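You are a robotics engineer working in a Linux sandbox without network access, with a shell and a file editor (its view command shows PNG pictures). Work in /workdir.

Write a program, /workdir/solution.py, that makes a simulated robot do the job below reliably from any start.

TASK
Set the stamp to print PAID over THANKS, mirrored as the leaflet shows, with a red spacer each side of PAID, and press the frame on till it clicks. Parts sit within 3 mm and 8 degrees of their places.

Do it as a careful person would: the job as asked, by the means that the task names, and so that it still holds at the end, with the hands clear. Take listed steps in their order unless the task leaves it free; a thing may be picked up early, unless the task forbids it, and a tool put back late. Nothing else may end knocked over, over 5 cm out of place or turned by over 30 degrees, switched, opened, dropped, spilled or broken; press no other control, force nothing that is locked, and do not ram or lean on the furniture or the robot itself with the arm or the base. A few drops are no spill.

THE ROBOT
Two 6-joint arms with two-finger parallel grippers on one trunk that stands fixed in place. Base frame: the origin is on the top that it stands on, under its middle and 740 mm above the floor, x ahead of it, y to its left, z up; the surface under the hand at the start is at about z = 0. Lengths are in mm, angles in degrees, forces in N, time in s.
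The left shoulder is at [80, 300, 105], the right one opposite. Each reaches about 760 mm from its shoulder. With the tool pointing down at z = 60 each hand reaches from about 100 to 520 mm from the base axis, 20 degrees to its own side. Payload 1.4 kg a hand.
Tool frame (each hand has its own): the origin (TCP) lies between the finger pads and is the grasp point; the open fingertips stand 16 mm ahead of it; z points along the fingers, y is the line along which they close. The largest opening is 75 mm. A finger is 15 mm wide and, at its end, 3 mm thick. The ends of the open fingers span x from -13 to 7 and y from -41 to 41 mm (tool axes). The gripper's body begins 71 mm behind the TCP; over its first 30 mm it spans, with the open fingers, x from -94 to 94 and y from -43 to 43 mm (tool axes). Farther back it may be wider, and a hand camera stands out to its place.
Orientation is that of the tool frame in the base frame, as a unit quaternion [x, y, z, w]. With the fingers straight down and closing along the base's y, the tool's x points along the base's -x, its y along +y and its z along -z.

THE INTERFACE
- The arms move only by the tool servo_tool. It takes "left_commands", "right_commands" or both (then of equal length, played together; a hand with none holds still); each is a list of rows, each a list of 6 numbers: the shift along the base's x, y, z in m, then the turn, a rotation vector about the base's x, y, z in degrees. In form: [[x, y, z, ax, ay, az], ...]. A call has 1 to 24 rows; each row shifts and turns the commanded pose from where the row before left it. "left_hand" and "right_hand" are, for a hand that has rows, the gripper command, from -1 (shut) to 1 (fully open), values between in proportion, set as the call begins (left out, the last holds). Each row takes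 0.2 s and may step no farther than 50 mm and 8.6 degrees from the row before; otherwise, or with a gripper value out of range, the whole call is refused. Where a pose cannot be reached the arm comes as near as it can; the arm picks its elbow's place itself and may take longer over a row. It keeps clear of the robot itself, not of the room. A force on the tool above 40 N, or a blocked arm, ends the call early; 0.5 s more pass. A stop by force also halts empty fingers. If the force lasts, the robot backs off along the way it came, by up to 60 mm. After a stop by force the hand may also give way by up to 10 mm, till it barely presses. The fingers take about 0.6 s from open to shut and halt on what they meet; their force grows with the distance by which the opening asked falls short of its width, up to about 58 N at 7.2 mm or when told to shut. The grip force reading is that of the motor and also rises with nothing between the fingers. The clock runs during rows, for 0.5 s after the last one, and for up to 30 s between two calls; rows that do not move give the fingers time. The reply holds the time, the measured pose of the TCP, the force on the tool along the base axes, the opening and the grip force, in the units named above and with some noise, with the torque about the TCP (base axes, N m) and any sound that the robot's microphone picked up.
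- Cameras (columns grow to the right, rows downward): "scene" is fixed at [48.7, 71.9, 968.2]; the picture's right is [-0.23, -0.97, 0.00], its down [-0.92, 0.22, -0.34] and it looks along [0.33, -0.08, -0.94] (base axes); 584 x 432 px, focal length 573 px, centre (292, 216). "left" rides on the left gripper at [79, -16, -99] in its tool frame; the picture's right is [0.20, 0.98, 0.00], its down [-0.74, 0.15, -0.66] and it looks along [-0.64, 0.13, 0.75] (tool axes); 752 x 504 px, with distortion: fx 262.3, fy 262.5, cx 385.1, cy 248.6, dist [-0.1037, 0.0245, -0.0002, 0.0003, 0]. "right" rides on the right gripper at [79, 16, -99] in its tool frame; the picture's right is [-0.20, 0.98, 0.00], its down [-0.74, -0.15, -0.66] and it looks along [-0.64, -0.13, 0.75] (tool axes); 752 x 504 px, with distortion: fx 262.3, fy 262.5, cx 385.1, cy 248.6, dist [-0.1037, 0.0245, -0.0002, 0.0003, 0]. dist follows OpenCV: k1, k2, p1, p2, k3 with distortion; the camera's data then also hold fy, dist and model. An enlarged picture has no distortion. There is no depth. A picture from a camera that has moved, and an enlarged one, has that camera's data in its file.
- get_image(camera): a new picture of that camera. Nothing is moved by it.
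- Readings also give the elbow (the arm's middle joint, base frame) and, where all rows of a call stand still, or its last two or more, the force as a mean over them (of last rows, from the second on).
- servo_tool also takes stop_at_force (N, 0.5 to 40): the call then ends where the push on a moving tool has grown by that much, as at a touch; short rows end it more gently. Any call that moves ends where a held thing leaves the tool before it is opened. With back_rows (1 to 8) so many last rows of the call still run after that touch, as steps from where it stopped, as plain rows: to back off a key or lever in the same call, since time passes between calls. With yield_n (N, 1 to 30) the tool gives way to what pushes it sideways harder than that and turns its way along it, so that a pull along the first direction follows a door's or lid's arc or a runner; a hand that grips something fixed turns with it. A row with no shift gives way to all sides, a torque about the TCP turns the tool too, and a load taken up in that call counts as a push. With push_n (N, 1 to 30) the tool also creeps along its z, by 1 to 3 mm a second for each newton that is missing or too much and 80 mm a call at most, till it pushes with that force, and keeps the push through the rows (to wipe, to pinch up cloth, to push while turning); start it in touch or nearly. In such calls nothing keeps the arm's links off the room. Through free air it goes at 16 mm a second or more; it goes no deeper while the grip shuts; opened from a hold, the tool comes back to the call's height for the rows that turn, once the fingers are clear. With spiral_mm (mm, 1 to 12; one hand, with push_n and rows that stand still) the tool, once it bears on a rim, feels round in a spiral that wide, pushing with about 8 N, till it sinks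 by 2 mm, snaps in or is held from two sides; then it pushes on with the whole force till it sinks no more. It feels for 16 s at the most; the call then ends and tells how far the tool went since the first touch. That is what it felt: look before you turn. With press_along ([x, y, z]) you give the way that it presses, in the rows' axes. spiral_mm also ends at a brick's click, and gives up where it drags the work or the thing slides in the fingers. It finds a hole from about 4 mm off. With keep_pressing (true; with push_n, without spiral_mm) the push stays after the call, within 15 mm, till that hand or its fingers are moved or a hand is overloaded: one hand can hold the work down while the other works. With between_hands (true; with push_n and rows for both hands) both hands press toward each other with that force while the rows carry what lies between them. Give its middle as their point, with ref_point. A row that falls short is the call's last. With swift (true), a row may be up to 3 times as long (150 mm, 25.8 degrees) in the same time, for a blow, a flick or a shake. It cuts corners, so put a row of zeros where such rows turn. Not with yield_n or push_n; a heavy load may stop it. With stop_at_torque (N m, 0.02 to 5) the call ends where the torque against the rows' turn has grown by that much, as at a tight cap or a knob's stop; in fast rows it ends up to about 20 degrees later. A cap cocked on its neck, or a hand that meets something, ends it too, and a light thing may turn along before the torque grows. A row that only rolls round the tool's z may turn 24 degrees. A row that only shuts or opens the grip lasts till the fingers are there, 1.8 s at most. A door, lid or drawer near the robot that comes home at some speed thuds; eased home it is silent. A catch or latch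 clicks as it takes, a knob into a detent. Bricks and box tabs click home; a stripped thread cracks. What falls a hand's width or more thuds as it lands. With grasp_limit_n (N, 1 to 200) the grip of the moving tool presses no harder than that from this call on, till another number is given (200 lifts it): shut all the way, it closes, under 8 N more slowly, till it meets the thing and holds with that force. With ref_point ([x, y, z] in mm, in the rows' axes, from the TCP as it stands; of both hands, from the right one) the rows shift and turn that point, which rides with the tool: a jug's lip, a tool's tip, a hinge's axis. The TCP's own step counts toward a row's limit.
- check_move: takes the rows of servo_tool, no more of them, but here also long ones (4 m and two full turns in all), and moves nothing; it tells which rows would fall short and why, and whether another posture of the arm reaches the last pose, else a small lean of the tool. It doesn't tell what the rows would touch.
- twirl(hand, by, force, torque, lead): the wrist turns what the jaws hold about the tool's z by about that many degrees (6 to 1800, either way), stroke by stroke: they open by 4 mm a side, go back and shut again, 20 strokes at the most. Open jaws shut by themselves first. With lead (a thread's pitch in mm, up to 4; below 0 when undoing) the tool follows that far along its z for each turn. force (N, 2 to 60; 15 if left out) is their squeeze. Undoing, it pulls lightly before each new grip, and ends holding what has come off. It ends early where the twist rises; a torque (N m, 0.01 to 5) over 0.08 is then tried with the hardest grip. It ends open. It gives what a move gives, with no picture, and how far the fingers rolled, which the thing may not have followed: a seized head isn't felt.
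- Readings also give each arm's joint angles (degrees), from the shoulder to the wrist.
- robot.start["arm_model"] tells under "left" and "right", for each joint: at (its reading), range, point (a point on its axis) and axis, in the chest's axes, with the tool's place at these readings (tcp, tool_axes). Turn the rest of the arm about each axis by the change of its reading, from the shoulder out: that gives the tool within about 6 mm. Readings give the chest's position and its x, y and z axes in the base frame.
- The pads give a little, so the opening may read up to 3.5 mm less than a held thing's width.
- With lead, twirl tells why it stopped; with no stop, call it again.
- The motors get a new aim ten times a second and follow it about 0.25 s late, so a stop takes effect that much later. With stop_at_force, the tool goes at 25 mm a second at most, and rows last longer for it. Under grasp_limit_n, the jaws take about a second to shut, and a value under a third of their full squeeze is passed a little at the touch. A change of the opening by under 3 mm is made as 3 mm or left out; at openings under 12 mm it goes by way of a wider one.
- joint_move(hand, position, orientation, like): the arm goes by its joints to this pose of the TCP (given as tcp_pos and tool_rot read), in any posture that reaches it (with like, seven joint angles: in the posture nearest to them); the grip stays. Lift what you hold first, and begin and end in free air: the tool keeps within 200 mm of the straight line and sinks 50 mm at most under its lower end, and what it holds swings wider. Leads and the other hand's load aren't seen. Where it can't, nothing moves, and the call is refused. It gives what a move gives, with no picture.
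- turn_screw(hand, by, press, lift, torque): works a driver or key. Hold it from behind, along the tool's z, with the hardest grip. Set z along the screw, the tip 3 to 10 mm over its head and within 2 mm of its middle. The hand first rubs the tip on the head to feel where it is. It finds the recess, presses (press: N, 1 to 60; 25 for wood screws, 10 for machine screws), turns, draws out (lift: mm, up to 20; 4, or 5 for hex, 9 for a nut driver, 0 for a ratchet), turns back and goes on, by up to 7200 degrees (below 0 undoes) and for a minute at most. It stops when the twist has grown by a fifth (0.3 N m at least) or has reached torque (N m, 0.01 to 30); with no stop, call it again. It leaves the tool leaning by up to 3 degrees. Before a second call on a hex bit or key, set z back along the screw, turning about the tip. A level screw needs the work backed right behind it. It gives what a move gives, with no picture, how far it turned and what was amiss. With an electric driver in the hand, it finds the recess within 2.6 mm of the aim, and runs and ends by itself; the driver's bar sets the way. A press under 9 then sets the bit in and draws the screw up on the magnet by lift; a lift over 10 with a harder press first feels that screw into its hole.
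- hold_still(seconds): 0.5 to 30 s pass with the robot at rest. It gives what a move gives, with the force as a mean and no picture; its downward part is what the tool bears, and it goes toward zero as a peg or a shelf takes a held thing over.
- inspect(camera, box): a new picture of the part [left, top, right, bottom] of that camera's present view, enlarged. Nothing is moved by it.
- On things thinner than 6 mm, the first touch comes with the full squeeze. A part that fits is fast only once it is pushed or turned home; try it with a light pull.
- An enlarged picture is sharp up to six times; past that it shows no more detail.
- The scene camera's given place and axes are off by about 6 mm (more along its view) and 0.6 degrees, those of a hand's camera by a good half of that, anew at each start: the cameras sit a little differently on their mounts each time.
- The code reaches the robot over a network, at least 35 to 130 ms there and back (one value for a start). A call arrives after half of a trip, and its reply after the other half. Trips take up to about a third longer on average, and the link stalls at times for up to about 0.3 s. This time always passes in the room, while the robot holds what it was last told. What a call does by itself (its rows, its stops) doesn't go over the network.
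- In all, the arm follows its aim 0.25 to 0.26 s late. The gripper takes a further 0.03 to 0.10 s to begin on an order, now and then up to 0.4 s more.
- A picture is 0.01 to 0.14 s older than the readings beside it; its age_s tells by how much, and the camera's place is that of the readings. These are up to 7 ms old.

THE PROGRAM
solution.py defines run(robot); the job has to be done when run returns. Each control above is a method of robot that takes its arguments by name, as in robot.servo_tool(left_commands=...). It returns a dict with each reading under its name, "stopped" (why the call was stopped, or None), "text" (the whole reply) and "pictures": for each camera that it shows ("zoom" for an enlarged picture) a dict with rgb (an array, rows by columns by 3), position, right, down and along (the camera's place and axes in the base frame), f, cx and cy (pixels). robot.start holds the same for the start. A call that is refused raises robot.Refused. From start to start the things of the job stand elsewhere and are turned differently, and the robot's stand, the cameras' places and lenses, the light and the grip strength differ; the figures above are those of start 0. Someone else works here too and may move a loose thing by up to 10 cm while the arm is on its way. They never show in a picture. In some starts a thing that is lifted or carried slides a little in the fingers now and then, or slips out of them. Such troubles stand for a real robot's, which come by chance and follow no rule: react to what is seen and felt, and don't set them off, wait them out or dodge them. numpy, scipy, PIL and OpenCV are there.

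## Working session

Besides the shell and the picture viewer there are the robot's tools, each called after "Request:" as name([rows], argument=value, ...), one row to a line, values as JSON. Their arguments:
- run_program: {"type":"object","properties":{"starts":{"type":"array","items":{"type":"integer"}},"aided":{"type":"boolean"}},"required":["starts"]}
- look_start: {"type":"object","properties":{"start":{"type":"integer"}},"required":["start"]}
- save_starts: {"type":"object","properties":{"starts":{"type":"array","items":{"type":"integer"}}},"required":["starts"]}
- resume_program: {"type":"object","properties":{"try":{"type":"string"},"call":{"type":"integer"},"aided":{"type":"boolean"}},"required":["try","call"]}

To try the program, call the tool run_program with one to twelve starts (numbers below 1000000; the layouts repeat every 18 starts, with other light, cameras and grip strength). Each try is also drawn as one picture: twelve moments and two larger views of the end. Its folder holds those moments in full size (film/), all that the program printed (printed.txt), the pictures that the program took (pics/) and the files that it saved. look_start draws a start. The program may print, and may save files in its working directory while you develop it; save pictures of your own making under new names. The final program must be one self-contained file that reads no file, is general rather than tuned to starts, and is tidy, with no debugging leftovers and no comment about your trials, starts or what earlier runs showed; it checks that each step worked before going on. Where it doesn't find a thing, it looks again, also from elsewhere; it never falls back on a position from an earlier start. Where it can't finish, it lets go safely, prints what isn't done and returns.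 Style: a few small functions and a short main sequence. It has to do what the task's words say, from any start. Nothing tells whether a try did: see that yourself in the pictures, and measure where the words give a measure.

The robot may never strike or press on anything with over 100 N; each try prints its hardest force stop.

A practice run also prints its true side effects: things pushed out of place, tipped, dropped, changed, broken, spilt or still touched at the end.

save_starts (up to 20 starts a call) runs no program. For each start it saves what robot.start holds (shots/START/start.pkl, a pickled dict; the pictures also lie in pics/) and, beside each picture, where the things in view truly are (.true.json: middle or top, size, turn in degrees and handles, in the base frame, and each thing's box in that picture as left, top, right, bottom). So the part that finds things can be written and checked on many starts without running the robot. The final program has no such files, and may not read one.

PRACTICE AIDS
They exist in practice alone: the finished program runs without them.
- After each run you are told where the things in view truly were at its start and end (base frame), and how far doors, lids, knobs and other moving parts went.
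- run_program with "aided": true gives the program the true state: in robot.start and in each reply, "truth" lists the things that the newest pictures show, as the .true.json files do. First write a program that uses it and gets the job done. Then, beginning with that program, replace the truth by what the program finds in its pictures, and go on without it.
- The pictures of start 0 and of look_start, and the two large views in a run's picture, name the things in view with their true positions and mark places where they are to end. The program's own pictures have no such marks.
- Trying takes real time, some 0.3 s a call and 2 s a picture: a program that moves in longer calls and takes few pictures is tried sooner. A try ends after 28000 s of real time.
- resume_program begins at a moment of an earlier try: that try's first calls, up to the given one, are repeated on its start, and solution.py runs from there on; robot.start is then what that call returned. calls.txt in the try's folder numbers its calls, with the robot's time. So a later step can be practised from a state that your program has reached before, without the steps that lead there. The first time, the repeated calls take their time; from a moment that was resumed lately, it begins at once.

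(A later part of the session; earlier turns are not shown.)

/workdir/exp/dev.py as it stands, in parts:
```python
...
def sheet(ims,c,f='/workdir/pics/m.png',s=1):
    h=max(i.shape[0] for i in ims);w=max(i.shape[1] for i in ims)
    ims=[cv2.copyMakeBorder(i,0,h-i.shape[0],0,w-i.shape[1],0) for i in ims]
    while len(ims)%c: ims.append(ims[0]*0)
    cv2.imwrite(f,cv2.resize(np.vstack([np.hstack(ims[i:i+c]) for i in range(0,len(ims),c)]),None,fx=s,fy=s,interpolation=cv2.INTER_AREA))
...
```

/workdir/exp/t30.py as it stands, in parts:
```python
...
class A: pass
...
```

Request:
run_program(starts=[200,201,202,203,204,205,206,207,208,209,210,211])

```text
start 200: the program ran to its end; ended at 1411 s after 1351 calls; force stops 0; side effects: none; picture: runs/032_start200/film.png
truly, at the start (base frame, mm): stamp mount middle [293.0, 79.0, 18.0], turned 55.0 degrees; blank spacer middle [419.0, -58.0, 19.0], turned -141.0 degrees; letter p block middle [426.0, -201.0, 21.0], turned 59.0 degrees; letter a block middle [416.0, -141.0, 21.0], turned -171.0 degrees; letter i block middle [165.0, -36.0, 13.0], turned 45.0 degrees; letter d block middle [153.0, -272.0, 13.0], turned -146.0 degrees; blank spacer middle [346.0, -295.0, 7.0], turned -110.0 degrees; letter t block middle [302.0, -198.0, 21.0], turned -62.0 degrees; letter h block middle [364.0, -220.0, 21.0], turned -12.0 degrees; letter a block middle [198.0, -27.0, 7.0], turned 171.0 degrees; letter n block middle [547.0, -270.0, 8.0], turned -93.0 degrees; letter k block middle [310.0, -234.0, 21.0], turned -83.0 degrees; letter s block middle [301.0, -37.0, 21.0], turned 64.0 degrees; type frame middle [506.0, -166.0, 13.0], turned 175.0 degrees; letter l block middle [365.0, -178.0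, 21.0], turned 176.0 degrees; type board middle [370.0, -150.0, 4.0], turned -90.0 degrees
truly, at the end (base frame, mm): stamp mount middle [293.0, 79.0, 18.0], turned 55.0 degrees; blank spacer middle [327.0, 99.0, 37.0], turned -125.0 degrees; letter p block middle [294.0, 54.0, 39.0], turned -126.0 degrees; letter a block middle [302.0, 65.0, 39.0], turned -125.0 degrees; letter i block middle [310.0, 76.0, 39.0], turned 55.0 degrees; letter d block middle [319.0, 88.0, 39.0], turned -125.0 degrees; blank spacer middle [286.0, 42.0, 37.0], turned -126.0 degrees; letter t block middle [261.0, 60.0, 39.0], turned -125.0 degrees; letter h block middle [269.0, 71.0, 39.0], turned 54.0 degrees; letter a block middle [277.0, 83.0, 39.0], turned -126.0 degrees; letter n block middle [285.0, 94.0, 39.0], turned -126.0 degrees; letter k block middle [293.0, 106.0, 39.0], turned -126.0 degrees; letter s block middle [301.0, 117.0, 39.0], turned 55.0 degrees; type frame middle [293.0, 79.0, 40.0], turned -125.0 degrees; letter l block middle [365.0, -178.0, 21.0], turned 176.0 degrees; letter e block middle [310.0, -122.0, 21.0], turned -91.0 degrees
Done: the blocks are in and the frame has clicked.

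start 201: the program ran to its end; ended at 1420 s after 1308 calls; force stops 0; side effects: none; picture: runs/032_start201/film.png
truly, at the start (base frame, mm): stamp mount middle [329.0, 18.0, 18.0], turned 166.0 degrees; blank spacer middle [508.0, -320.0, 19.0], turned 174.0 degrees; letter p block middle [349.0, -190.0, 21.0], turned 70.0 degrees; letter a block middle [430.0, -255.0, 21.0], turned 35.0 degrees; letter i block middle [289.0, -344.0, 13.0], turned -69.0 degrees; blank spacer middle [406.0, -52.0, 7.0], turned -85.0 degrees; letter t block middle [76.0, -134.0, 13.0], turned 82.0 degrees; letter h block middle [350.0, -323.0, 21.0], turned 115.0 degrees; letter a block middle [499.0, -102.0, 21.0], turned 22.0 degrees; letter n block middle [452.0, -299.0, 21.0], turned -28.0 degrees; letter k block middle [399.0, -219.0, 21.0], turned -176.0 degrees; letter s block middle [174.0, -88.0, 13.0], turned 60.0 degrees; type frame middle [485.0, -200.0, 13.0], turned -90.0 degrees; letter l block middle [365.0, -228.0, 21.0], turned 176.0 degrees; type board middle [370.0, -200.0, 4.0], turned -90.0 degrees; letter e block middle [310.0, -172.0, 21.0], turned -91.0 degrees
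truly, at the end (base frame, mm): stamp mount middle [329.0, 18.0, 18.0], turned 166.0 degrees; blank spacer middle [298.0, 42.0, 37.0], turned 166.0 degrees; letter p block middle [353.0, 28.0, 39.0], turned -14.0 degrees; letter a block middle [332.0, 2.0, 39.0], turned -14.0 degrees; letter i block middle [326.0, 35.0, 39.0], turned -14.0 degrees; letter d block middle [312.0, 38.0, 39.0], turned -14.0 degrees; blank spacer middle [366.0, 24.0, 37.0], turned -14.0 degrees; letter t block middle [359.0, -6.0, 39.0], turned -14.0 degrees; letter h block middle [345.0, -2.0, 39.0], turned 166.0 degrees; letter a block middle [339.0, 31.0, 39.0], turned -14.0 degrees; letter n block middle [318.0, 5.0, 39.0], turned 166.0 degrees; letter k block middle [305.0, 8.0, 39.0], turned -14.0 degrees; letter s block middle [291.0, 12.0, 39.0], turned 166.0 degrees; type frame middle [329.0, 18.0, 40.0], turned -15.0 degrees; letter l block middle [365.0, -228.0, 21.0], turned 175.0 degrees; letter e block middle [310.0, -172.0, 21.0], turned -91.0 degrees
Done: the blocks are in and the frame has clicked.

start 202: the program ran to its end; ended at 1364 s after 1238 calls; force stops 0; side effects: none; picture: runs/032_start202/film.png
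truly, at the start (base frame, mm): stamp mount middle [350.0, 191.0, 18.0], turned 86.0 degrees; blank spacer middle [457.0, 46.0, 7.0], turned 173.0 degrees; letter p block middle [336.0, -192.0, 21.0], turned 14.0 degrees; letter a block middle [312.0, -23.0, 21.0], turned 58.0 degrees; letter i block middle [222.0, -33.0, 21.0], turned -33.0 degrees; letter d block middle [229.0, -116.0, 21.0], turned 102.0 degrees; blank spacer middle [370.0, -222.0, 19.0], turned 178.0 degrees; letter t block middle [150.0, 0.0, 13.0], turned 91.0 degrees; letter h block middle [504.0, -179.0, 21.0], turned -165.0 degrees; letter a block middle [494.0, -9.0, 21.0], turned 171.0 degrees; letter n block middle [389.0, 3.0, 21.0], turned 9.0 degrees; letter k block middle [410.0, -124.0, 21.0], turned -153.0 degrees; letter s block middle [47.0, -157.0, 13.0], turned 72.0 degrees; type frame middle [485.0, -100.0, 13.0], turned -90.0 degrees; letter l block middle [365.0, -128.0, 21.0], turned 176.0 degrees; type board middle [370.0, -100.0, 4.0], turned -90.0 degrees
truly, at the end (base frame, mm): stamp mount middle [350.0, 191.0, 18.0], turned 86.0 degrees; blank spacer middle [363.0, 156.0, 37.0], turned -94.0 degrees; letter p block middle [364.0, 170.0, 39.0], turned -94.0 degrees; letter a block middle [365.0, 184.0, 39.0], turned -95.0 degrees; letter i block middle [366.0, 198.0, 39.0], turned -95.0 degrees; letter d block middle [367.0, 212.0, 39.0], turned -95.0 degrees; blank spacer middle [368.0, 226.0, 37.0], turned -95.0 degrees; letter t block middle [332.0, 158.0, 39.0], turned -94.0 degrees; letter h block middle [333.0, 172.0, 39.0], turned -94.0 degrees; letter a block middle [334.0, 186.0, 39.0], turned -94.0 degrees; letter n block middle [336.0, 200.0, 39.0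], turned 86.0 degrees; letter k block middle [336.0, 214.0, 39.0], turned -94.0 degrees; letter s block middle [338.0, 228.0, 39.0], turned -94.0 degrees; type frame middle [350.0, 191.0, 40.0], turned 85.0 degrees; letter l block middle [365.0, -128.0, 21.0], turned 175.0 degrees; type board middle [370.0, -100.0, 4.0], turned -90.0 degrees
Done: the blocks are in and the frame has clicked.

start 203: the program ran to its end; ended at 1511 s after 1427 calls; force stops 0; side effects: none; picture: runs/032_start203/film.png
truly, at the start (base frame, mm): stamp mount middle [199.0, 235.0, 18.0], turned -32.0 degrees; blank spacer middle [380.0, -137.0, 11.0], turned 153.0 degrees; letter p block middle [162.0, -77.0, 21.0], turned 118.0 degrees; letter a block middle [197.0, -197.0, 8.0], turned -8.0 degrees; letter i block middle [-87.0, 45.0, 13.0], turned 82.0 degrees; letter d block middle [73.0, -58.0, 21.0], turned -21.0 degrees; blank spacer middle [209.0, 69.0, 19.0], turned -177.0 degrees; letter t block middle [87.0, 51.0, 21.0], turned 56.0 degrees; letter h block middle [309.0, -164.0, 21.0], turned 159.0 degrees; letter a block middle [168.0, 68.0, 21.0], turned -175.0 degrees; letter n block middle [266.0, 98.0, 8.0], turned 0.0 degrees; letter k block middle [340.0, -95.0, 21.0], turned 35.0 degrees; letter s block middle [85.0, 16.0, 21.0], turned -13.0 degrees; type frame middle [327.0, -14.0, 13.0], turned 92.0 degrees; stamp leaflet middle [482.0, 212.0, 133.0], turned -90.0 degrees; letter l block middle [215.0, -78.0, 21.0], turned 176.0 degrees
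truly, at the end (base frame, mm): stamp mount middle [199.0, 235.0, 18.0], turned -32.0 degrees; blank spacer middle [236.0, 230.0, 37.0], turned -34.0 degrees; letter p block middle [224.0, 238.0, 39.0], turned -32.0 degrees; letter a block middle [196.0, 219.0, 39.0], turned -32.0 degrees; letter i block middle [200.0, 252.0, 39.0], turned 148.0 degrees; letter d block middle [188.0, 260.0, 39.0], turned -32.0 degrees; blank spacer middle [177.0, 268.0, 37.0], turned 148.0 degrees; letter t block middle [220.0, 204.0, 39.0], turned -32.0 degrees; letter h block middle [208.0, 211.0, 39.0], turned 148.0 degrees; letter a block middle [212.0, 245.0, 39.0], turned -32.0 degrees; letter n block middle [184.0, 226.0, 39.0], turned 148.0 degrees; letter k block middle [172.0, 234.0, 39.0], turned -32.0 degrees; letter s block middle [160.0, 241.0, 39.0], turned 148.0 degrees; type frame middle [199.0, 235.0, 40.0], turned -32.0 degrees; stamp leaflet middle [482.0, 212.0, 133.0], turned -90.0 degrees; letter l block middle [214.0, -78.0, 21.0], turned 175.0 degrees
Done: the blocks are in and the frame has clicked.

start 204: the program ran to its end; ended at 1358 s after 1351 calls; force stops 0; side effects: none; picture: runs/032_start204/film.png
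truly, at the start (base frame, mm): stamp mount middle [261.0, 198.0, 18.0], turned -49.0 degrees; blank spacer middle [386.0, -22.0, 19.0], turned 51.0 degrees; letter p block middle [367.0, 19.0, 21.0], turned 16.0 degrees; letter a block middle [497.0, -46.0, 21.0], turned 105.0 degrees; letter i block middle [109.0, -91.0, 13.0], turned -63.0 degrees; letter d block middle [223.0, -167.0, 21.0], turned 114.0 degrees; blank spacer middle [401.0, -148.0, 19.0], turned 32.0 degrees; letter t block middle [197.0, 9.0, 7.0], turned 107.0 degrees; letter h block middle [328.0, 48.0, 7.0], turned -103.0 degrees; letter a block middle [409.0, -192.0, 21.0], turned 104.0 degrees; letter n block middle [315.0, -23.0, 21.0], turned 44.0 degrees; letter k block middle [372.0, -188.0, 21.0], turned -144.0 degrees; letter s block middle [163.0, -205.0, 13.0], turned 34.0 degrees; type frame middle [491.0, -127.0, 13.0], turned 93.0 degrees; stamp leaflet middle [538.0, 256.0, 133.0], turned -93.0 degrees; letter l block middle [365.0, -128.0, 21.0], turned 176.0 degrees
truly, at the end (base frame, mm): stamp mount middle [261.0, 198.0, 18.0], turned -49.0 degrees; blank spacer middle [249.0, 236.0, 37.0], turned 131.0 degrees; letter p block middle [286.0, 194.0, 39.0], turned -49.0 degrees; letter a block middle [277.0, 204.0, 39.0], turned -49.0 degrees; letter i block middle [268.0, 215.0, 39.0], turned -49.0 degrees; letter d block middle [259.0, 225.0, 39.0], turned -49.0 degrees; blank spacer middle [296.0, 183.0, 37.0], turned 131.0 degrees; letter t block middle [272.0, 163.0, 39.0], turned -49.0 degrees; letter h block middle [263.0, 173.0, 39.0], turned 131.0 degrees; letter a block middle [254.0, 184.0, 39.0], turned -49.0 degrees; letter n block middle [245.0, 194.0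, 39.0], turned 131.0 degrees; letter k block middle [235.0, 205.0, 39.0], turned -49.0 degrees; letter s block middle [226.0, 215.0, 39.0], turned 131.0 degrees; type frame middle [261.0, 198.0, 40.0], turned -49.0 degrees; letter l block middle [361.0, -128.0, 21.0], turned 176.0 degrees; stamp leaflet middle [538.0, 256.0, 133.0], turned -93.0 degrees
Done: the blocks are in and the frame has clicked.

start 205: the program ran to its end; ended at 1938 s after 1668 calls; force stops 0; side effects: none; picture: runs/032_start205/film.png
truly, at the start (base frame, mm): stamp mount middle [267.0, 72.0, 18.0], turned 92.0 degrees; blank spacer middle [418.0, -139.0, 19.0], turned -92.0 degrees; letter p block middle [474.0, -269.0, 21.0], turned 27.0 degrees; letter a block middle [347.0, -297.0, 7.0], turned 175.0 degrees; letter i block middle [245.0, -293.0, 7.0], turned -23.0 degrees; letter d block middle [202.0, -145.0, 7.0], turned -97.0 degrees; blank spacer middle [433.0, -74.0, 19.0], turned 142.0 degrees; letter t block middle [160.0, -49.0, 13.0], turned 32.0 degrees; letter h block middle [514.0, -228.0, 21.0], turned 167.0 degrees; letter a block middle [471.0, -63.0, 21.0], turned 78.0 degrees; letter n block middle [422.0, -240.0, 21.0], turned -95.0 degrees; letter k block middle [420.0, -298.0, 8.0], turned -170.0 degrees; letter s block middle [273.0, -204.0, 21.0], turned 107.0 degrees; type frame middle [485.0, -150.0, 13.0], turned -90.0 degrees; stamp leaflet middle [544.0, 224.0, 133.0], turned -107.0 degrees; letter l block middle [365.0, -178.0, 21.0], turned 176.0 degrees
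truly, at the end (base frame, mm): stamp mount middle [267.0, 72.0, 18.0], turned 92.0 degrees; blank spacer middle [284.0, 38.0, 37.0], turned -87.0 degrees; letter p block middle [283.0, 52.0, 39.0], turned -88.0 degrees; letter a block middle [251.0, 65.0, 39.0], turned -88.0 degrees; letter i block middle [282.0, 80.0, 39.0], turned -88.0 degrees; letter d block middle [281.0, 94.0, 39.0], turned -88.0 degrees; blank spacer middle [280.0, 108.0, 37.0], turned 92.0 degrees; letter t block middle [253.0, 37.0, 39.0], turned -88.0 degrees; letter h block middle [252.0, 51.0, 39.0], turned 92.0 degrees; letter a block middle [283.0, 66.0, 39.0], turned -88.0 degrees; letter n block middle [251.0, 79.0, 39.0], turned -88.0 degrees; letter k block middle [250.0, 93.0, 39.0], turned -88.0 degrees; letter s block middle [249.0, 107.0, 39.0], turned 92.0 degrees; type frame middle [267.0, 72.0, 40.0], turned -87.0 degrees; letter l block middle [364.0, -180.0, 21.0], turned 176.0 degrees; letter e block middle [309.0, -124.0, 21.0], turned -91.0 degrees
Done: the blocks are in and the frame has clicked.

start 206: the program ran to its end; ended at 1435 s after 1359 calls; force stops 0; side effects: none; picture: runs/032_start206/film.png
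truly, at the start (base frame, mm): stamp mount middle [327.0, 133.0, 18.0], turned -54.0 degrees; blank spacer middle [311.0, -211.0, 19.0], turned 90.0 degrees; letter p block middle [364.0, 43.0, 8.0], turned 5.0 degrees; letter a block middle [419.0, 43.0, 7.0], turned 104.0 degrees; letter d block middle [182.0, -227.0, 13.0], turned 57.0 degrees; blank spacer middle [423.0, -136.0, 19.0], turned -142.0 degrees; letter h block middle [515.0, -196.0, 21.0], turned -19.0 degrees; letter a block middle [480.0, -202.0, 21.0], turned 4.0 degrees; letter n block middle [359.0, -253.0, 7.0], turned -168.0 degrees; letter k block middle [363.0, -34.0, 21.0], turned 28.0 degrees; type frame middle [485.0, -100.0, 13.0], turned -90.0 degrees; letter l block middle [365.0, -128.0, 21.0], turned 176.0 degrees; type board middle [370.0, -100.0, 4.0], turned -90.0 degrees; stamp leaflet middle [620.0, 170.0, 133.0], turned -90.0 degrees
truly, at the end (base frame, mm): stamp mount middle [327.0, 134.0, 18.0], turned -54.0 degrees; blank spacer middle [359.0, 115.0, 37.0], turned 127.0 degrees; letter p block middle [351.0, 127.0, 39.0], turned -54.0 degrees; letter a block middle [318.0, 119.0, 39.0], turned -54.0 degrees; letter i block middle [334.0, 149.0, 39.0], turned -54.0 degrees; letter d block middle [326.0, 160.0, 39.0], turned -54.0 degrees; blank spacer middle [318.0, 172.0, 37.0], turned -54.0 degrees; letter t block middle [334.0, 96.0, 39.0], turned -54.0 degrees; letter h block middle [326.0, 108.0, 39.0], turned 126.0 degrees; letter a block middle [343.0, 138.0, 39.0], turned -54.0 degrees; letter n block middle [309.0, 131.0, 39.0], turned -54.0 degrees; letter k block middle [301.0, 142.0, 39.0], turned -54.0 degrees; letter s block middle [293.0, 153.0,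 39.0], turned 126.0 degrees; type frame middle [327.0, 134.0, 40.0], turned 126.0 degrees; letter l block middle [365.0, -128.0, 21.0], turned 176.0 degrees; type board middle [370.0, -100.0, 4.0], turned -90.0 degrees
Done: the blocks are in and the frame has clicked.

start 207: the program ran to its end; ended at 1096 s after 1056 calls; force stops 0; side effects: none; picture: runs/032_start207/film.png
truly, at the start (base frame, mm): stamp mount middle [285.0, 198.0, 18.0], turned 58.0 degrees; blank spacer middle [302.0, -17.0, 19.0], turned 77.0 degrees; letter p block middle [452.0, -138.0, 21.0], turned -35.0 degrees; letter a block middle [268.0, -129.0, 21.0], turned -99.0 degrees; letter i block middle [80.0, 30.0, 13.0], turned -42.0 degrees; letter d block middle [138.0, -51.0, 13.0], turned -135.0 degrees; blank spacer middle [269.0, 62.0, 19.0], turned -34.0 degrees; letter t block middle [174.0, 55.0, 21.0], turned -75.0 degrees; letter h block middle [402.0, -171.0, 21.0], turned -53.0 degrees; letter a block middle [355.0, -164.0, 21.0], turned 33.0 degrees; letter n block middle [430.0, 61.0, 21.0], turned -165.0 degrees; letter k block middle [287.0, -169.0, 21.0], turned -14.0 degrees; letter s block middle [33.0, -160.0, 13.0], turned 42.0 degrees; type frame middle [435.0, -50.0, 13.0], turned -90.0 degrees; stamp leaflet middle [570.0, 220.0, 133.0], turned -90.0 degrees; letter l block middle [315.0, -78.0, 21.0], turned 176.0 degrees
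truly, at the end (base frame, mm): stamp mount middle [285.0, 198.0, 18.0], turned 58.0 degrees; blank spacer middle [290.0, 235.0, 37.0], turned -122.0 degrees; letter p block middle [283.0, 223.0, 39.0], turned 58.0 degrees; letter a block middle [275.0, 211.0, 39.0], turned 58.0 degrees; letter i block middle [268.0, 200.0, 39.0], turned 58.0 degrees; letter d block middle [260.0, 188.0, 39.0], turned 58.0 degrees; blank spacer middle [253.0, 176.0, 37.0], turned 58.0 degrees; letter t block middle [316.0, 219.0, 39.0], turned 58.0 degrees; letter h block middle [309.0, 207.0, 39.0], turned -122.0 degrees; letter a block middle [301.0, 195.0, 39.0], turned 58.0 degrees; letter n block middle [294.0, 183.0, 39.0], turned -122.0 degrees; letter k block middle [287.0, 171.0, 39.0], turned 58.0 degrees; letter s block middle [279.0, 159.0, 39.0], turned -122.0 degrees; type frame middle [285.0, 198.0, 40.0], turned -123.0 degrees; letter l block middle [315.0, -78.0, 21.0], turned 176.0 degrees; type board middle [320.0, -50.0, 4.0], turned -90.0 degrees
Done: the blocks are in and the frame has clicked.

start 208: the program ran to its end; ended at 1421 s after 1317 calls; force stops 0; side effects: none; picture: runs/032_start208/film.png
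truly, at the start (base frame, mm): stamp mount middle [285.0, 102.0, 18.0], turned 32.0 degrees; blank spacer middle [342.0, -89.0, 19.0], turned 180.0 degrees; letter p block middle [397.0, -40.0, 21.0], turned 61.0 degrees; letter a block middle [427.0, -262.0, 21.0], turned -139.0 degrees; letter i block middle [248.0, -63.0, 21.0], turned -166.0 degrees; letter d block middle [177.0, -237.0, 21.0], turned -114.0 degrees; blank spacer middle [326.0, -290.0, 8.0], turned 176.0 degrees; letter t block middle [101.0, -83.0, 13.0], turned 112.0 degrees; letter h block middle [290.0, -138.0, 21.0], turned 166.0 degrees; letter a block middle [308.0, -97.0, 21.0], turned -120.0 degrees; letter n block middle [418.0, -228.0, 21.0], turned -112.0 degrees; letter k block middle [427.0, -5.0, 8.0], turned 180.0 degrees; letter s block middle [260.0, -223.0, 21.0], turned -19.0 degrees; type frame middle [435.0, -150.0, 13.0], turned -90.0 degrees; letter l block middle [315.0, -178.0, 21.0], turned 176.0 degrees; type board middle [320.0, -150.0, 4.0], turned -90.0 degrees
truly, at the end (base frame, mm): stamp mount middle [285.0, 102.0, 18.0], turned 32.0 degrees; blank spacer middle [246.0, 96.0, 37.0], turned 32.0 degrees; letter p block middle [294.0, 126.0, 39.0], turned 32.0 degrees; letter a block middle [298.0, 92.0, 39.0], turned 32.0 degrees; letter i block middle [270.0, 111.0, 39.0], turned 32.0 degrees; letter d block middle [258.0, 103.0, 39.0], turned 32.0 degrees; blank spacer middle [306.0, 133.0, 37.0], turned -148.0 degrees; letter t block middle [322.0, 107.0, 39.0], turned 32.0 degrees; letter h block middle [310.0, 100.0, 39.0], turned 32.0 degrees; letter a block middle [282.0, 119.0, 39.0], turned 32.0 degrees; letter n block middle [286.0, 85.0,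 39.0], turned 32.0 degrees; letter k block middle [274.0, 78.0, 39.0], turned 32.0 degrees; letter s block middle [262.0, 70.0, 39.0], turned -148.0 degrees; type frame middle [285.0, 102.0, 40.0], turned -148.0 degrees; letter l block middle [315.0, -179.0, 21.0], turned 176.0 degrees; type board middle [320.0, -151.0, 4.0], turned -90.0 degrees
Done: the blocks are in and the frame has clicked.

start 209: the program ran to its end; ended at 1623 s after 1532 calls; force stops 0; side effects: none; picture: runs/032_start209/film.png
truly, at the start (base frame, mm): stamp mount middle [296.0, 164.0, 18.0], turned 154.0 degrees; blank spacer middle [423.0, -8.0, 7.0], turned 7.0 degrees; letter p block middle [404.0, -192.0, 21.0], turned -45.0 degrees; letter a block middle [383.0, -235.0, 21.0], turned -3.0 degrees; letter i block middle [137.0, 8.0, 13.0], turned 22.0 degrees; letter d block middle [280.0, -112.0, 21.0], turned 78.0 degrees; blank spacer middle [376.0, -104.0, 19.0], turned 78.0 degrees; letter t block middle [200.0, -235.0, 7.0], turned -83.0 degrees; letter h block middle [340.0, -137.0, 21.0], turned -85.0 degrees; letter a block middle [356.0, -4.0, 8.0], turned -7.0 degrees; letter n block middle [398.0, -274.0, 21.0], turned 158.0 degrees; letter k block middle [489.0, -230.0, 21.0], turned 117.0 degrees; letter s block middle [190.0, -145.0, 13.0], turned 95.0 degrees; type frame middle [485.0, -150.0, 13.0], turned -90.0 degrees; letter l block middle [365.0, -178.0, 21.0], turned 176.0 degrees; type board middle [370.0, -150.0, 4.0], turned -90.0 degrees
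truly, at the end (base frame, mm): stamp mount middle [296.0, 164.0, 18.0], turned 154.0 degrees; blank spacer middle [333.0, 164.0, 37.0], turned -26.0 degrees; letter p block middle [321.0, 170.0, 39.0], turned -26.0 degrees; letter a block middle [308.0, 176.0, 39.0], turned -25.0 degrees; letter i block middle [295.0, 182.0, 39.0], turned 155.0 degrees; letter d block middle [283.0, 188.0, 39.0], turned -26.0 degrees; blank spacer middle [270.0, 194.0, 37.0], turned 154.0 degrees; letter t block middle [320.0, 135.0, 39.0], turned -26.0 degrees; letter h block middle [307.0, 142.0, 39.0], turned -26.0 degrees; letter a block middle [295.0, 148.0, 39.0], turned -26.0 degrees; letter n block middle [282.0, 154.0, 39.0], turned -26.0 degrees; letter k block middle [269.0, 160.0, 39.0], turned -26.0 degrees; letter s block middle [257.0, 166.0, 39.0], turned 154.0 degrees; type frame middle [296.0, 164.0, 40.0], turned 155.0 degrees; letter l block middle [365.0, -179.0, 21.0], turned 176.0 degrees; letter e block middle [310.0, -123.0, 21.0], turned -91.0 degrees
Done: the blocks are in and the frame has clicked.

start 210: the program ran to its end; ended at 1452 s after 1352 calls; force stops 0; side effects: none; picture: runs/032_start210/film.png
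truly, at the start (base frame, mm): stamp mount middle [268.0, 209.0, 18.0], turned -77.0 degrees; blank spacer middle [414.0, -95.0, 19.0], turned 155.0 degrees; letter p block middle [431.0, 17.0, 21.0], turned 139.0 degrees; letter a block middle [334.0, -125.0, 21.0], turned -134.0 degrees; blank spacer middle [543.0, -70.0, 7.0], turned -7.0 degrees; letter t block middle [232.0, -91.0, 21.0], turned 76.0 degrees; letter h block middle [345.0, 43.0, 8.0], turned 5.0 degrees; letter a block middle [426.0, -182.0, 21.0], turned 80.0 degrees; letter n block middle [314.0, -6.0, 21.0], turned 37.0 degrees; letter k block middle [485.0, -34.0, 21.0], turned 111.0 degrees; letter s block middle [289.0, -245.0, 13.0], turned 154.0 degrees; type frame middle [515.0, -169.0, 13.0], turned 154.0 degrees; letter l block middle [365.0, -128.0, 21.0], turned 176.0 degrees; type board middle [370.0, -100.0, 4.0], turned -90.0 degrees; stamp leaflet middle [620.0, 170.0, 133.0], turned -90.0 degrees; letter e block middle [310.0, -72.0, 21.0], turned -91.0 degrees
truly, at the end (base frame, mm): stamp mount middle [268.0, 210.0, 18.0], turned -77.0 degrees; blank spacer middle [275.0, 248.0, 37.0], turned -77.0 degrees; letter p block middle [288.0, 193.0, 39.0], turned -78.0 degrees; letter a block middle [285.0, 207.0, 39.0], turned -77.0 degrees; letter i block middle [281.0, 221.0, 39.0], turned -77.0 degrees; letter d block middle [278.0, 234.0, 39.0], turned -77.0 degrees; blank spacer middle [291.0, 180.0, 37.0], turned 103.0 degrees; letter t block middle [261.0, 173.0, 39.0], turned -77.0 degrees; letter h block middle [258.0, 186.0, 39.0], turned 103.0 degrees; letter a block middle [255.0, 200.0, 39.0], turned -77.0 degrees; letter n block middle [251.0, 214.0, 39.0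], turned -77.0 degrees; letter k block middle [248.0, 227.0, 39.0], turned -77.0 degrees; letter s block middle [245.0, 241.0, 39.0], turned -77.0 degrees; type frame middle [268.0, 210.0, 40.0], turned -77.0 degrees; letter l block middle [365.0, -128.0, 21.0], turned 176.0 degrees; type board middle [370.0, -100.0, 4.0], turned -90.0 degrees
Done: the blocks are in and the frame has clicked.

start 211: the program ran to its end; ended at 1739 s after 1589 calls; force stops 0; side effects: none; picture: runs/032_start211/film.png
truly, at the start (base frame, mm): stamp mount middle [311.0, 120.0, 18.0], turned 174.0 degrees; blank spacer middle [443.0, -1.0, 19.0], turned -18.0 degrees; letter p block middle [343.0, -69.0, 21.0], turned -153.0 degrees; letter a block middle [457.0, -67.0, 21.0], turned -154.0 degrees; letter i block middle [259.0, -251.0, 8.0], turned 30.0 degrees; letter d block middle [283.0, -249.0, 13.0], turned 141.0 degrees; blank spacer middle [329.0, -110.0, 19.0], turned -106.0 degrees; letter t block middle [201.0, -59.0, 7.0], turned -102.0 degrees; letter h block middle [332.0, -235.0, 13.0], turned 79.0 degrees; letter a block middle [413.0, -89.0, 21.0], turned -180.0 degrees; letter n block middle [365.0, -184.0, 21.0], turned -174.0 degrees; letter k block middle [416.0, -199.0, 21.0], turned -17.0 degrees; letter s block middle [80.0, -50.0, 13.0], turned -88.0 degrees; type frame middle [500.0, -179.0, 13.0], turned 11.0 degrees; letter l block middle [365.0, -128.0, 21.0], turned 176.0 degrees; type board middle [370.0, -100.0, 4.0], turned -90.0 degrees
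truly, at the end (base frame, mm): stamp mount middle [311.0, 120.0, 18.0], turned 174.0 degrees; blank spacer middle [277.0, 139.0, 37.0], turned -6.0 degrees; letter p block middle [333.0, 133.0, 39.0], turned -6.0 degrees; letter a block middle [315.0, 104.0, 39.0], turned -6.0 degrees; letter i block middle [305.0, 136.0, 39.0], turned 174.0 degrees; letter d block middle [291.0, 138.0, 39.0], turned -6.0 degrees; blank spacer middle [347.0, 132.0, 37.0], turned -6.0 degrees; letter t block middle [343.0, 101.0, 39.0], turned -6.0 degrees; letter h block middle [329.0, 102.0, 39.0], turned 174.0 degrees; letter a block middle [319.0, 135.0, 39.0], turned -6.0 degrees; letter n block middle [301.0, 105.0, 39.0], turned -6.0 degrees; letter k block middle [288.0, 107.0, 39.0], turned -6.0 degrees; letter s block middle [274.0, 108.0, 39.0], turned 174.0 degrees; type frame middle [311.0, 120.0, 40.0], turned 174.0 degrees; letter l block middle [365.0, -129.0, 21.0], turned 176.0 degrees; type board middle [369.0, -101.0, 4.0], turned -90.0 degrees
Done: the blocks are in and the frame has clicked.
```

```bash
cd /workdir; ls runs/032_start200; cat runs/032_start200/printed.txt | head -5; head -5 runs/032_start200/calls.txt | cut -c1-250; for d in runs/032_start*; do cmp -s $d/solution.py solution.py && s=same || s=DIFF; echo $d $s $(grep -ci "left the tool" $d/calls.txt) $(grep -ci "stopped\|blocked" $d/calls.txt) $(grep -ci "thud" $d/calls.txt); done
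```

```text
calls.txt
film
film.png
pics
printed.txt
solution.py
Done: the blocks are in and the frame has clicked.
1 2.8 s servo_tool
2 2.9 s inspect
3 4.5 s servo_tool
4 4.5 s inspect
5 6.3 s servo_tool
runs/032_start200 same 0 0 0
runs/032_start201 same 0 0 0
runs/032_start202 same 0 0 0
runs/032_start203 same 0 0 0
runs/032_start204 same 0 0 0
runs/032_start205 same 0 0 0
runs/032_start206 same 0 0 0
runs/032_start207 same 0 0 0
runs/032_start208 same 0 0 0
runs/032_start209 same 0 0 0
runs/032_start210 same 0 0 0
runs/032_start211 same 0 0 0
```

View /workdir/runs/032_start205/film.png

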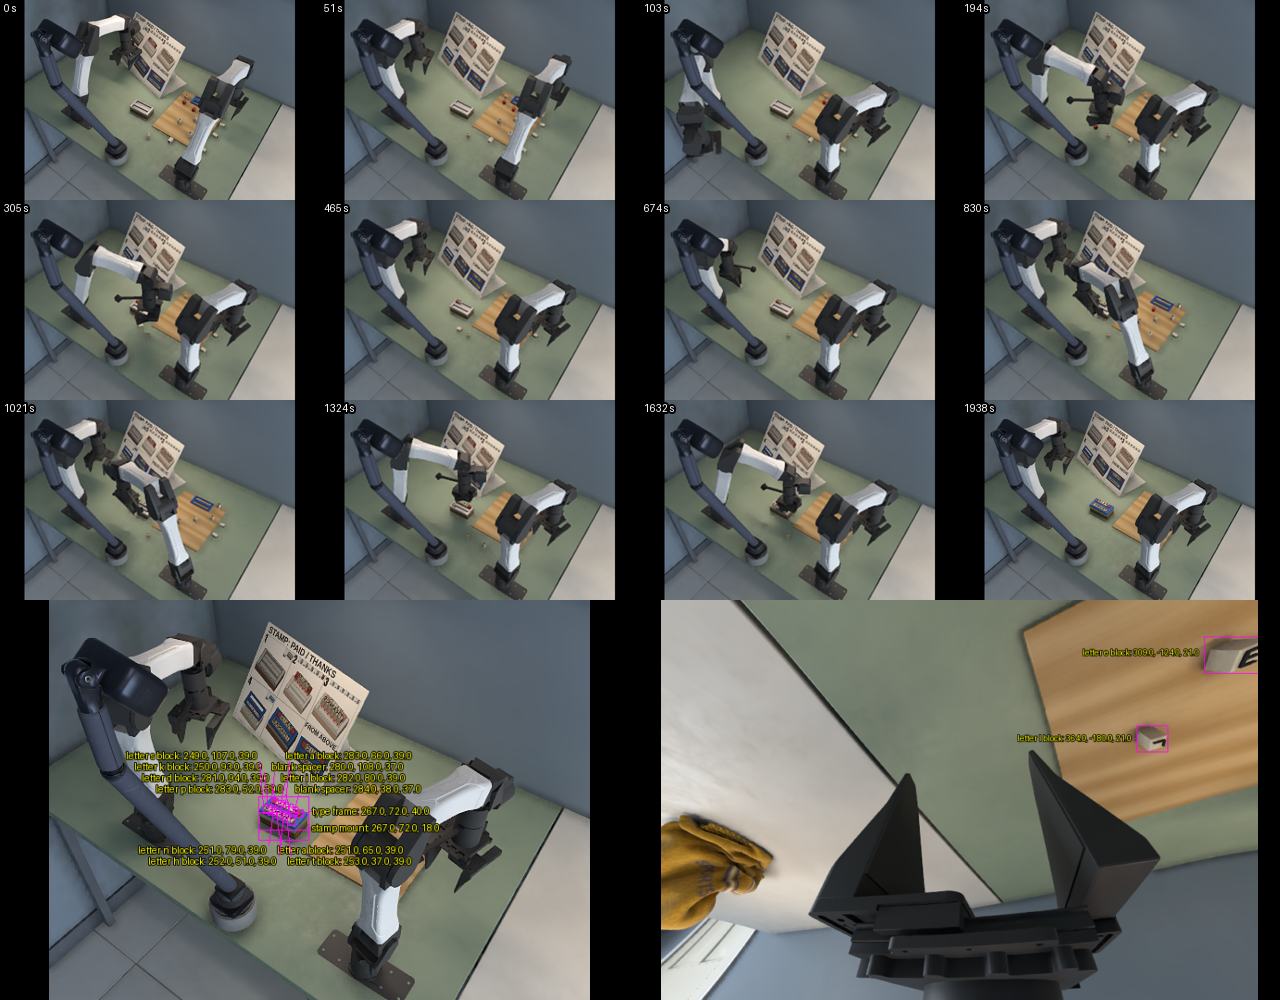

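```bash
cd /workdir/exp; cat > ends.txt <<'E'
200 M293,79,55 _327,99,37,-125 P294,54,39,-126 A302,65,39,-125 I310,76,39,55 D319,88,39,-125 _286,42,37,-126 T261,60,39,-125 H269,71,39,54 A277,83,39,-126 N285,94,39,-126 K293,106,39,-126 S301,117,39,55 F293,79,40,-125
201 M329,18,166 _298,42,37,166 P353,28,39,-14 A332,2,39,-14 I326,35,39,-14 D312,38,39,-14 _366,24,37,-14 T359,-6,39,-14 H345,-2,39,166 A339,31,39,-14 N318,5,39,166 K305,8,39,-14 S291,12,39,166 F329,18,40,-15
202 M350,191,86 _363,156,37,-94 P364,170,39,-94 A365,184,39,-95 I366,198,39,-95 D367,212,39,-95 _368,226,37,-95 T332,158,39,-94 H333,172,39,-94 A334,186,39,-94 N336,200,39,86 K336,214,39,-94 S338,228,39,-94 F350,191,40,85
203 M199,235,-32 _236,230,37,-34 P224,238,39,-32 A196,219,39,-32 I200,252,39,148 D188,260,39,-32 _177,268,37,148 T220,204,39,-32 H208,211,39,148 A212,245,39,-32 N184,226,39,148 K172,234,39,-32 S160,241,39,148 F199,235,40,-32
204 M261,198,-49 _249,236,37,131 P286,194,39,-49 A277,204,39,-49 I268,215,39,-49 D259,225,39,-49 _296,183,37,131 T272,163,39,-49 H263,173,39,131 A254,184,39,-49 N245,194,39,131 K235,205,39,-49 S226,215,39,131 F261,198,40,-49
205 M267,72,92 _284,38,37,-87 P283,52,39,-88 A251,65,39,-88 I282,80,39,-88 D281,94,39,-88 _280,108,37,92 T253,37,39,-88 H252,51,39,92 A283,66,39,-88 N251,79,39,-88 K250,93,39,-88 S249,107,39,92 F267,72,40,-87
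206 M327,134,-54 _359,115,37,127 P351,127,39,-54 A318,119,39,-54 I334,149,39,-54 D326,160,39,-54 _318,172,37,-54 T334,96,39,-54 H326,108,39,126 A343,138,39,-54 N309,131,39,-54 K301,142,39,-54 S293,153,39,126 F327,134,40,126
207 M285,198,58 _290,235,37,-122 P283,223,39,58 A275,211,39,58 I268,200,39,58 D260,188,39,58 _253,176,37,58 T316,219,39,58 H309,207,39,-122 A301,195,39,58 N294,183,39,-122 K287,171,39,58 S279,159,39,-122 F285,198,40,-123
208 M285,102,32 _246,96,37,32 P294,126,39,32 A298,92,39,32 I270,111,39,32 D258,103,39,32 _306,133,37,-148 T322,107,39,32 H310,100,39,32 A282,119,39,32 N286,85,39,32 K274,78,39,32 S262,70,39,-148 F285,102,40,-148
209 M296,164,154 _333,164,37,-26 P321,170,39,-26 A308,176,39,-25 I295,182,39,155 D283,188,39,-26 _270,194,37,154 T320,135,39,-26 H307,142,39,-26 A295,148,39,-26 N282,154,39,-26 K269,160,39,-26 S257,166,39,154 F296,164,40,155
210 M268,210,-77 _275,248,37,-77 P288,193,39,-78 A285,207,39,-77 I281,221,39,-77 D278,234,39,-77 _291,180,37,103 T261,173,39,-77 H258,186,39,103 A255,200,39,-77 N251,214,39,-77 K248,227,39,-77 S245,241,39,-77 F268,210,40,-77
211 M311,120,174 _277,139,37,-6 P333,133,39,-6 A315,104,39,-6 I305,136,39,174 D291,138,39,-6 _347,132,37,-6 T343,101,39,-6 H329,102,39,174 A319,135,39,-6 N301,105,39,-6 K288,107,39,-6 S274,108,39,174 F311,120,40,174
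E
cat > measure.py <<'E'
import numpy as np
SL=[(n,14*i-35,y) for y,r in ((15.5,'_DIAP_'),(-15.5,'SKNAHT')) for i,n in enumerate(r)]+[('F',0,0)]
for l in open('ends.txt'):
    s,m,*ps=l.split(); mx,my,ma=map(float,m[1:].split(',')); ps=[(p[0],*map(float,p[1:].split(','))) for p in ps]; res=[]
    for a in (ma,ma+180):
        c,n=np.cos(np.radians(a)),np.sin(np.radians(a)); D=[];A=[]
        for name,x,y in SL:
            w=np.array([mx+c*x-n*y,my+n*x+c*y,{'_':37,'F':40}.get(name,39)])
            p=min((p for p in ps if p[0]==name),key=lambda p:np.linalg.norm(p[1:4]-w)); per=180 if name in '_HINSF' else 360
            D.append(np.linalg.norm(p[1:4]-w)); A.append(abs((p[4]-a+per/2)%per-per/2))
        res.append((max(D),max(A)))
    print(s,len(ps),'worst %.1f mm %.0f deg'%min(res))
E
python measure.py; python - <<'E'
from dev import *
ims=[]
for d in sorted(glob.glob('/workdir/runs/032_start*')):
    f=max(glob.glob(d+'/pics/*zoom*.png'),key=lambda f:int(f.split('/')[-1].split('_')[0])); im=cv2.imread(f); cv2.putText(im,d[-3:],(5,34),0,1.2,(0,255,255),3); ims.append(im)
sheet(ims,4,s=.52)
E
```

```text
200 13 worst 1.4 mm 1 deg
201 13 worst 0.9 mm 1 deg
202 13 worst 1.4 mm 1 deg
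203 13 worst 1.6 mm 2 deg
204 13 worst 1.7 mm 0 deg
205 13 worst 1.4 mm 1 deg
206 13 worst 1.4 mm 1 deg
207 13 worst 1.3 mm 1 deg
208 13 worst 1.6 mm 0 deg
209 13 worst 1.9 mm 1 deg
210 13 worst 0.9 mm 1 deg
211 13 worst 1.5 mm 0 deg
```

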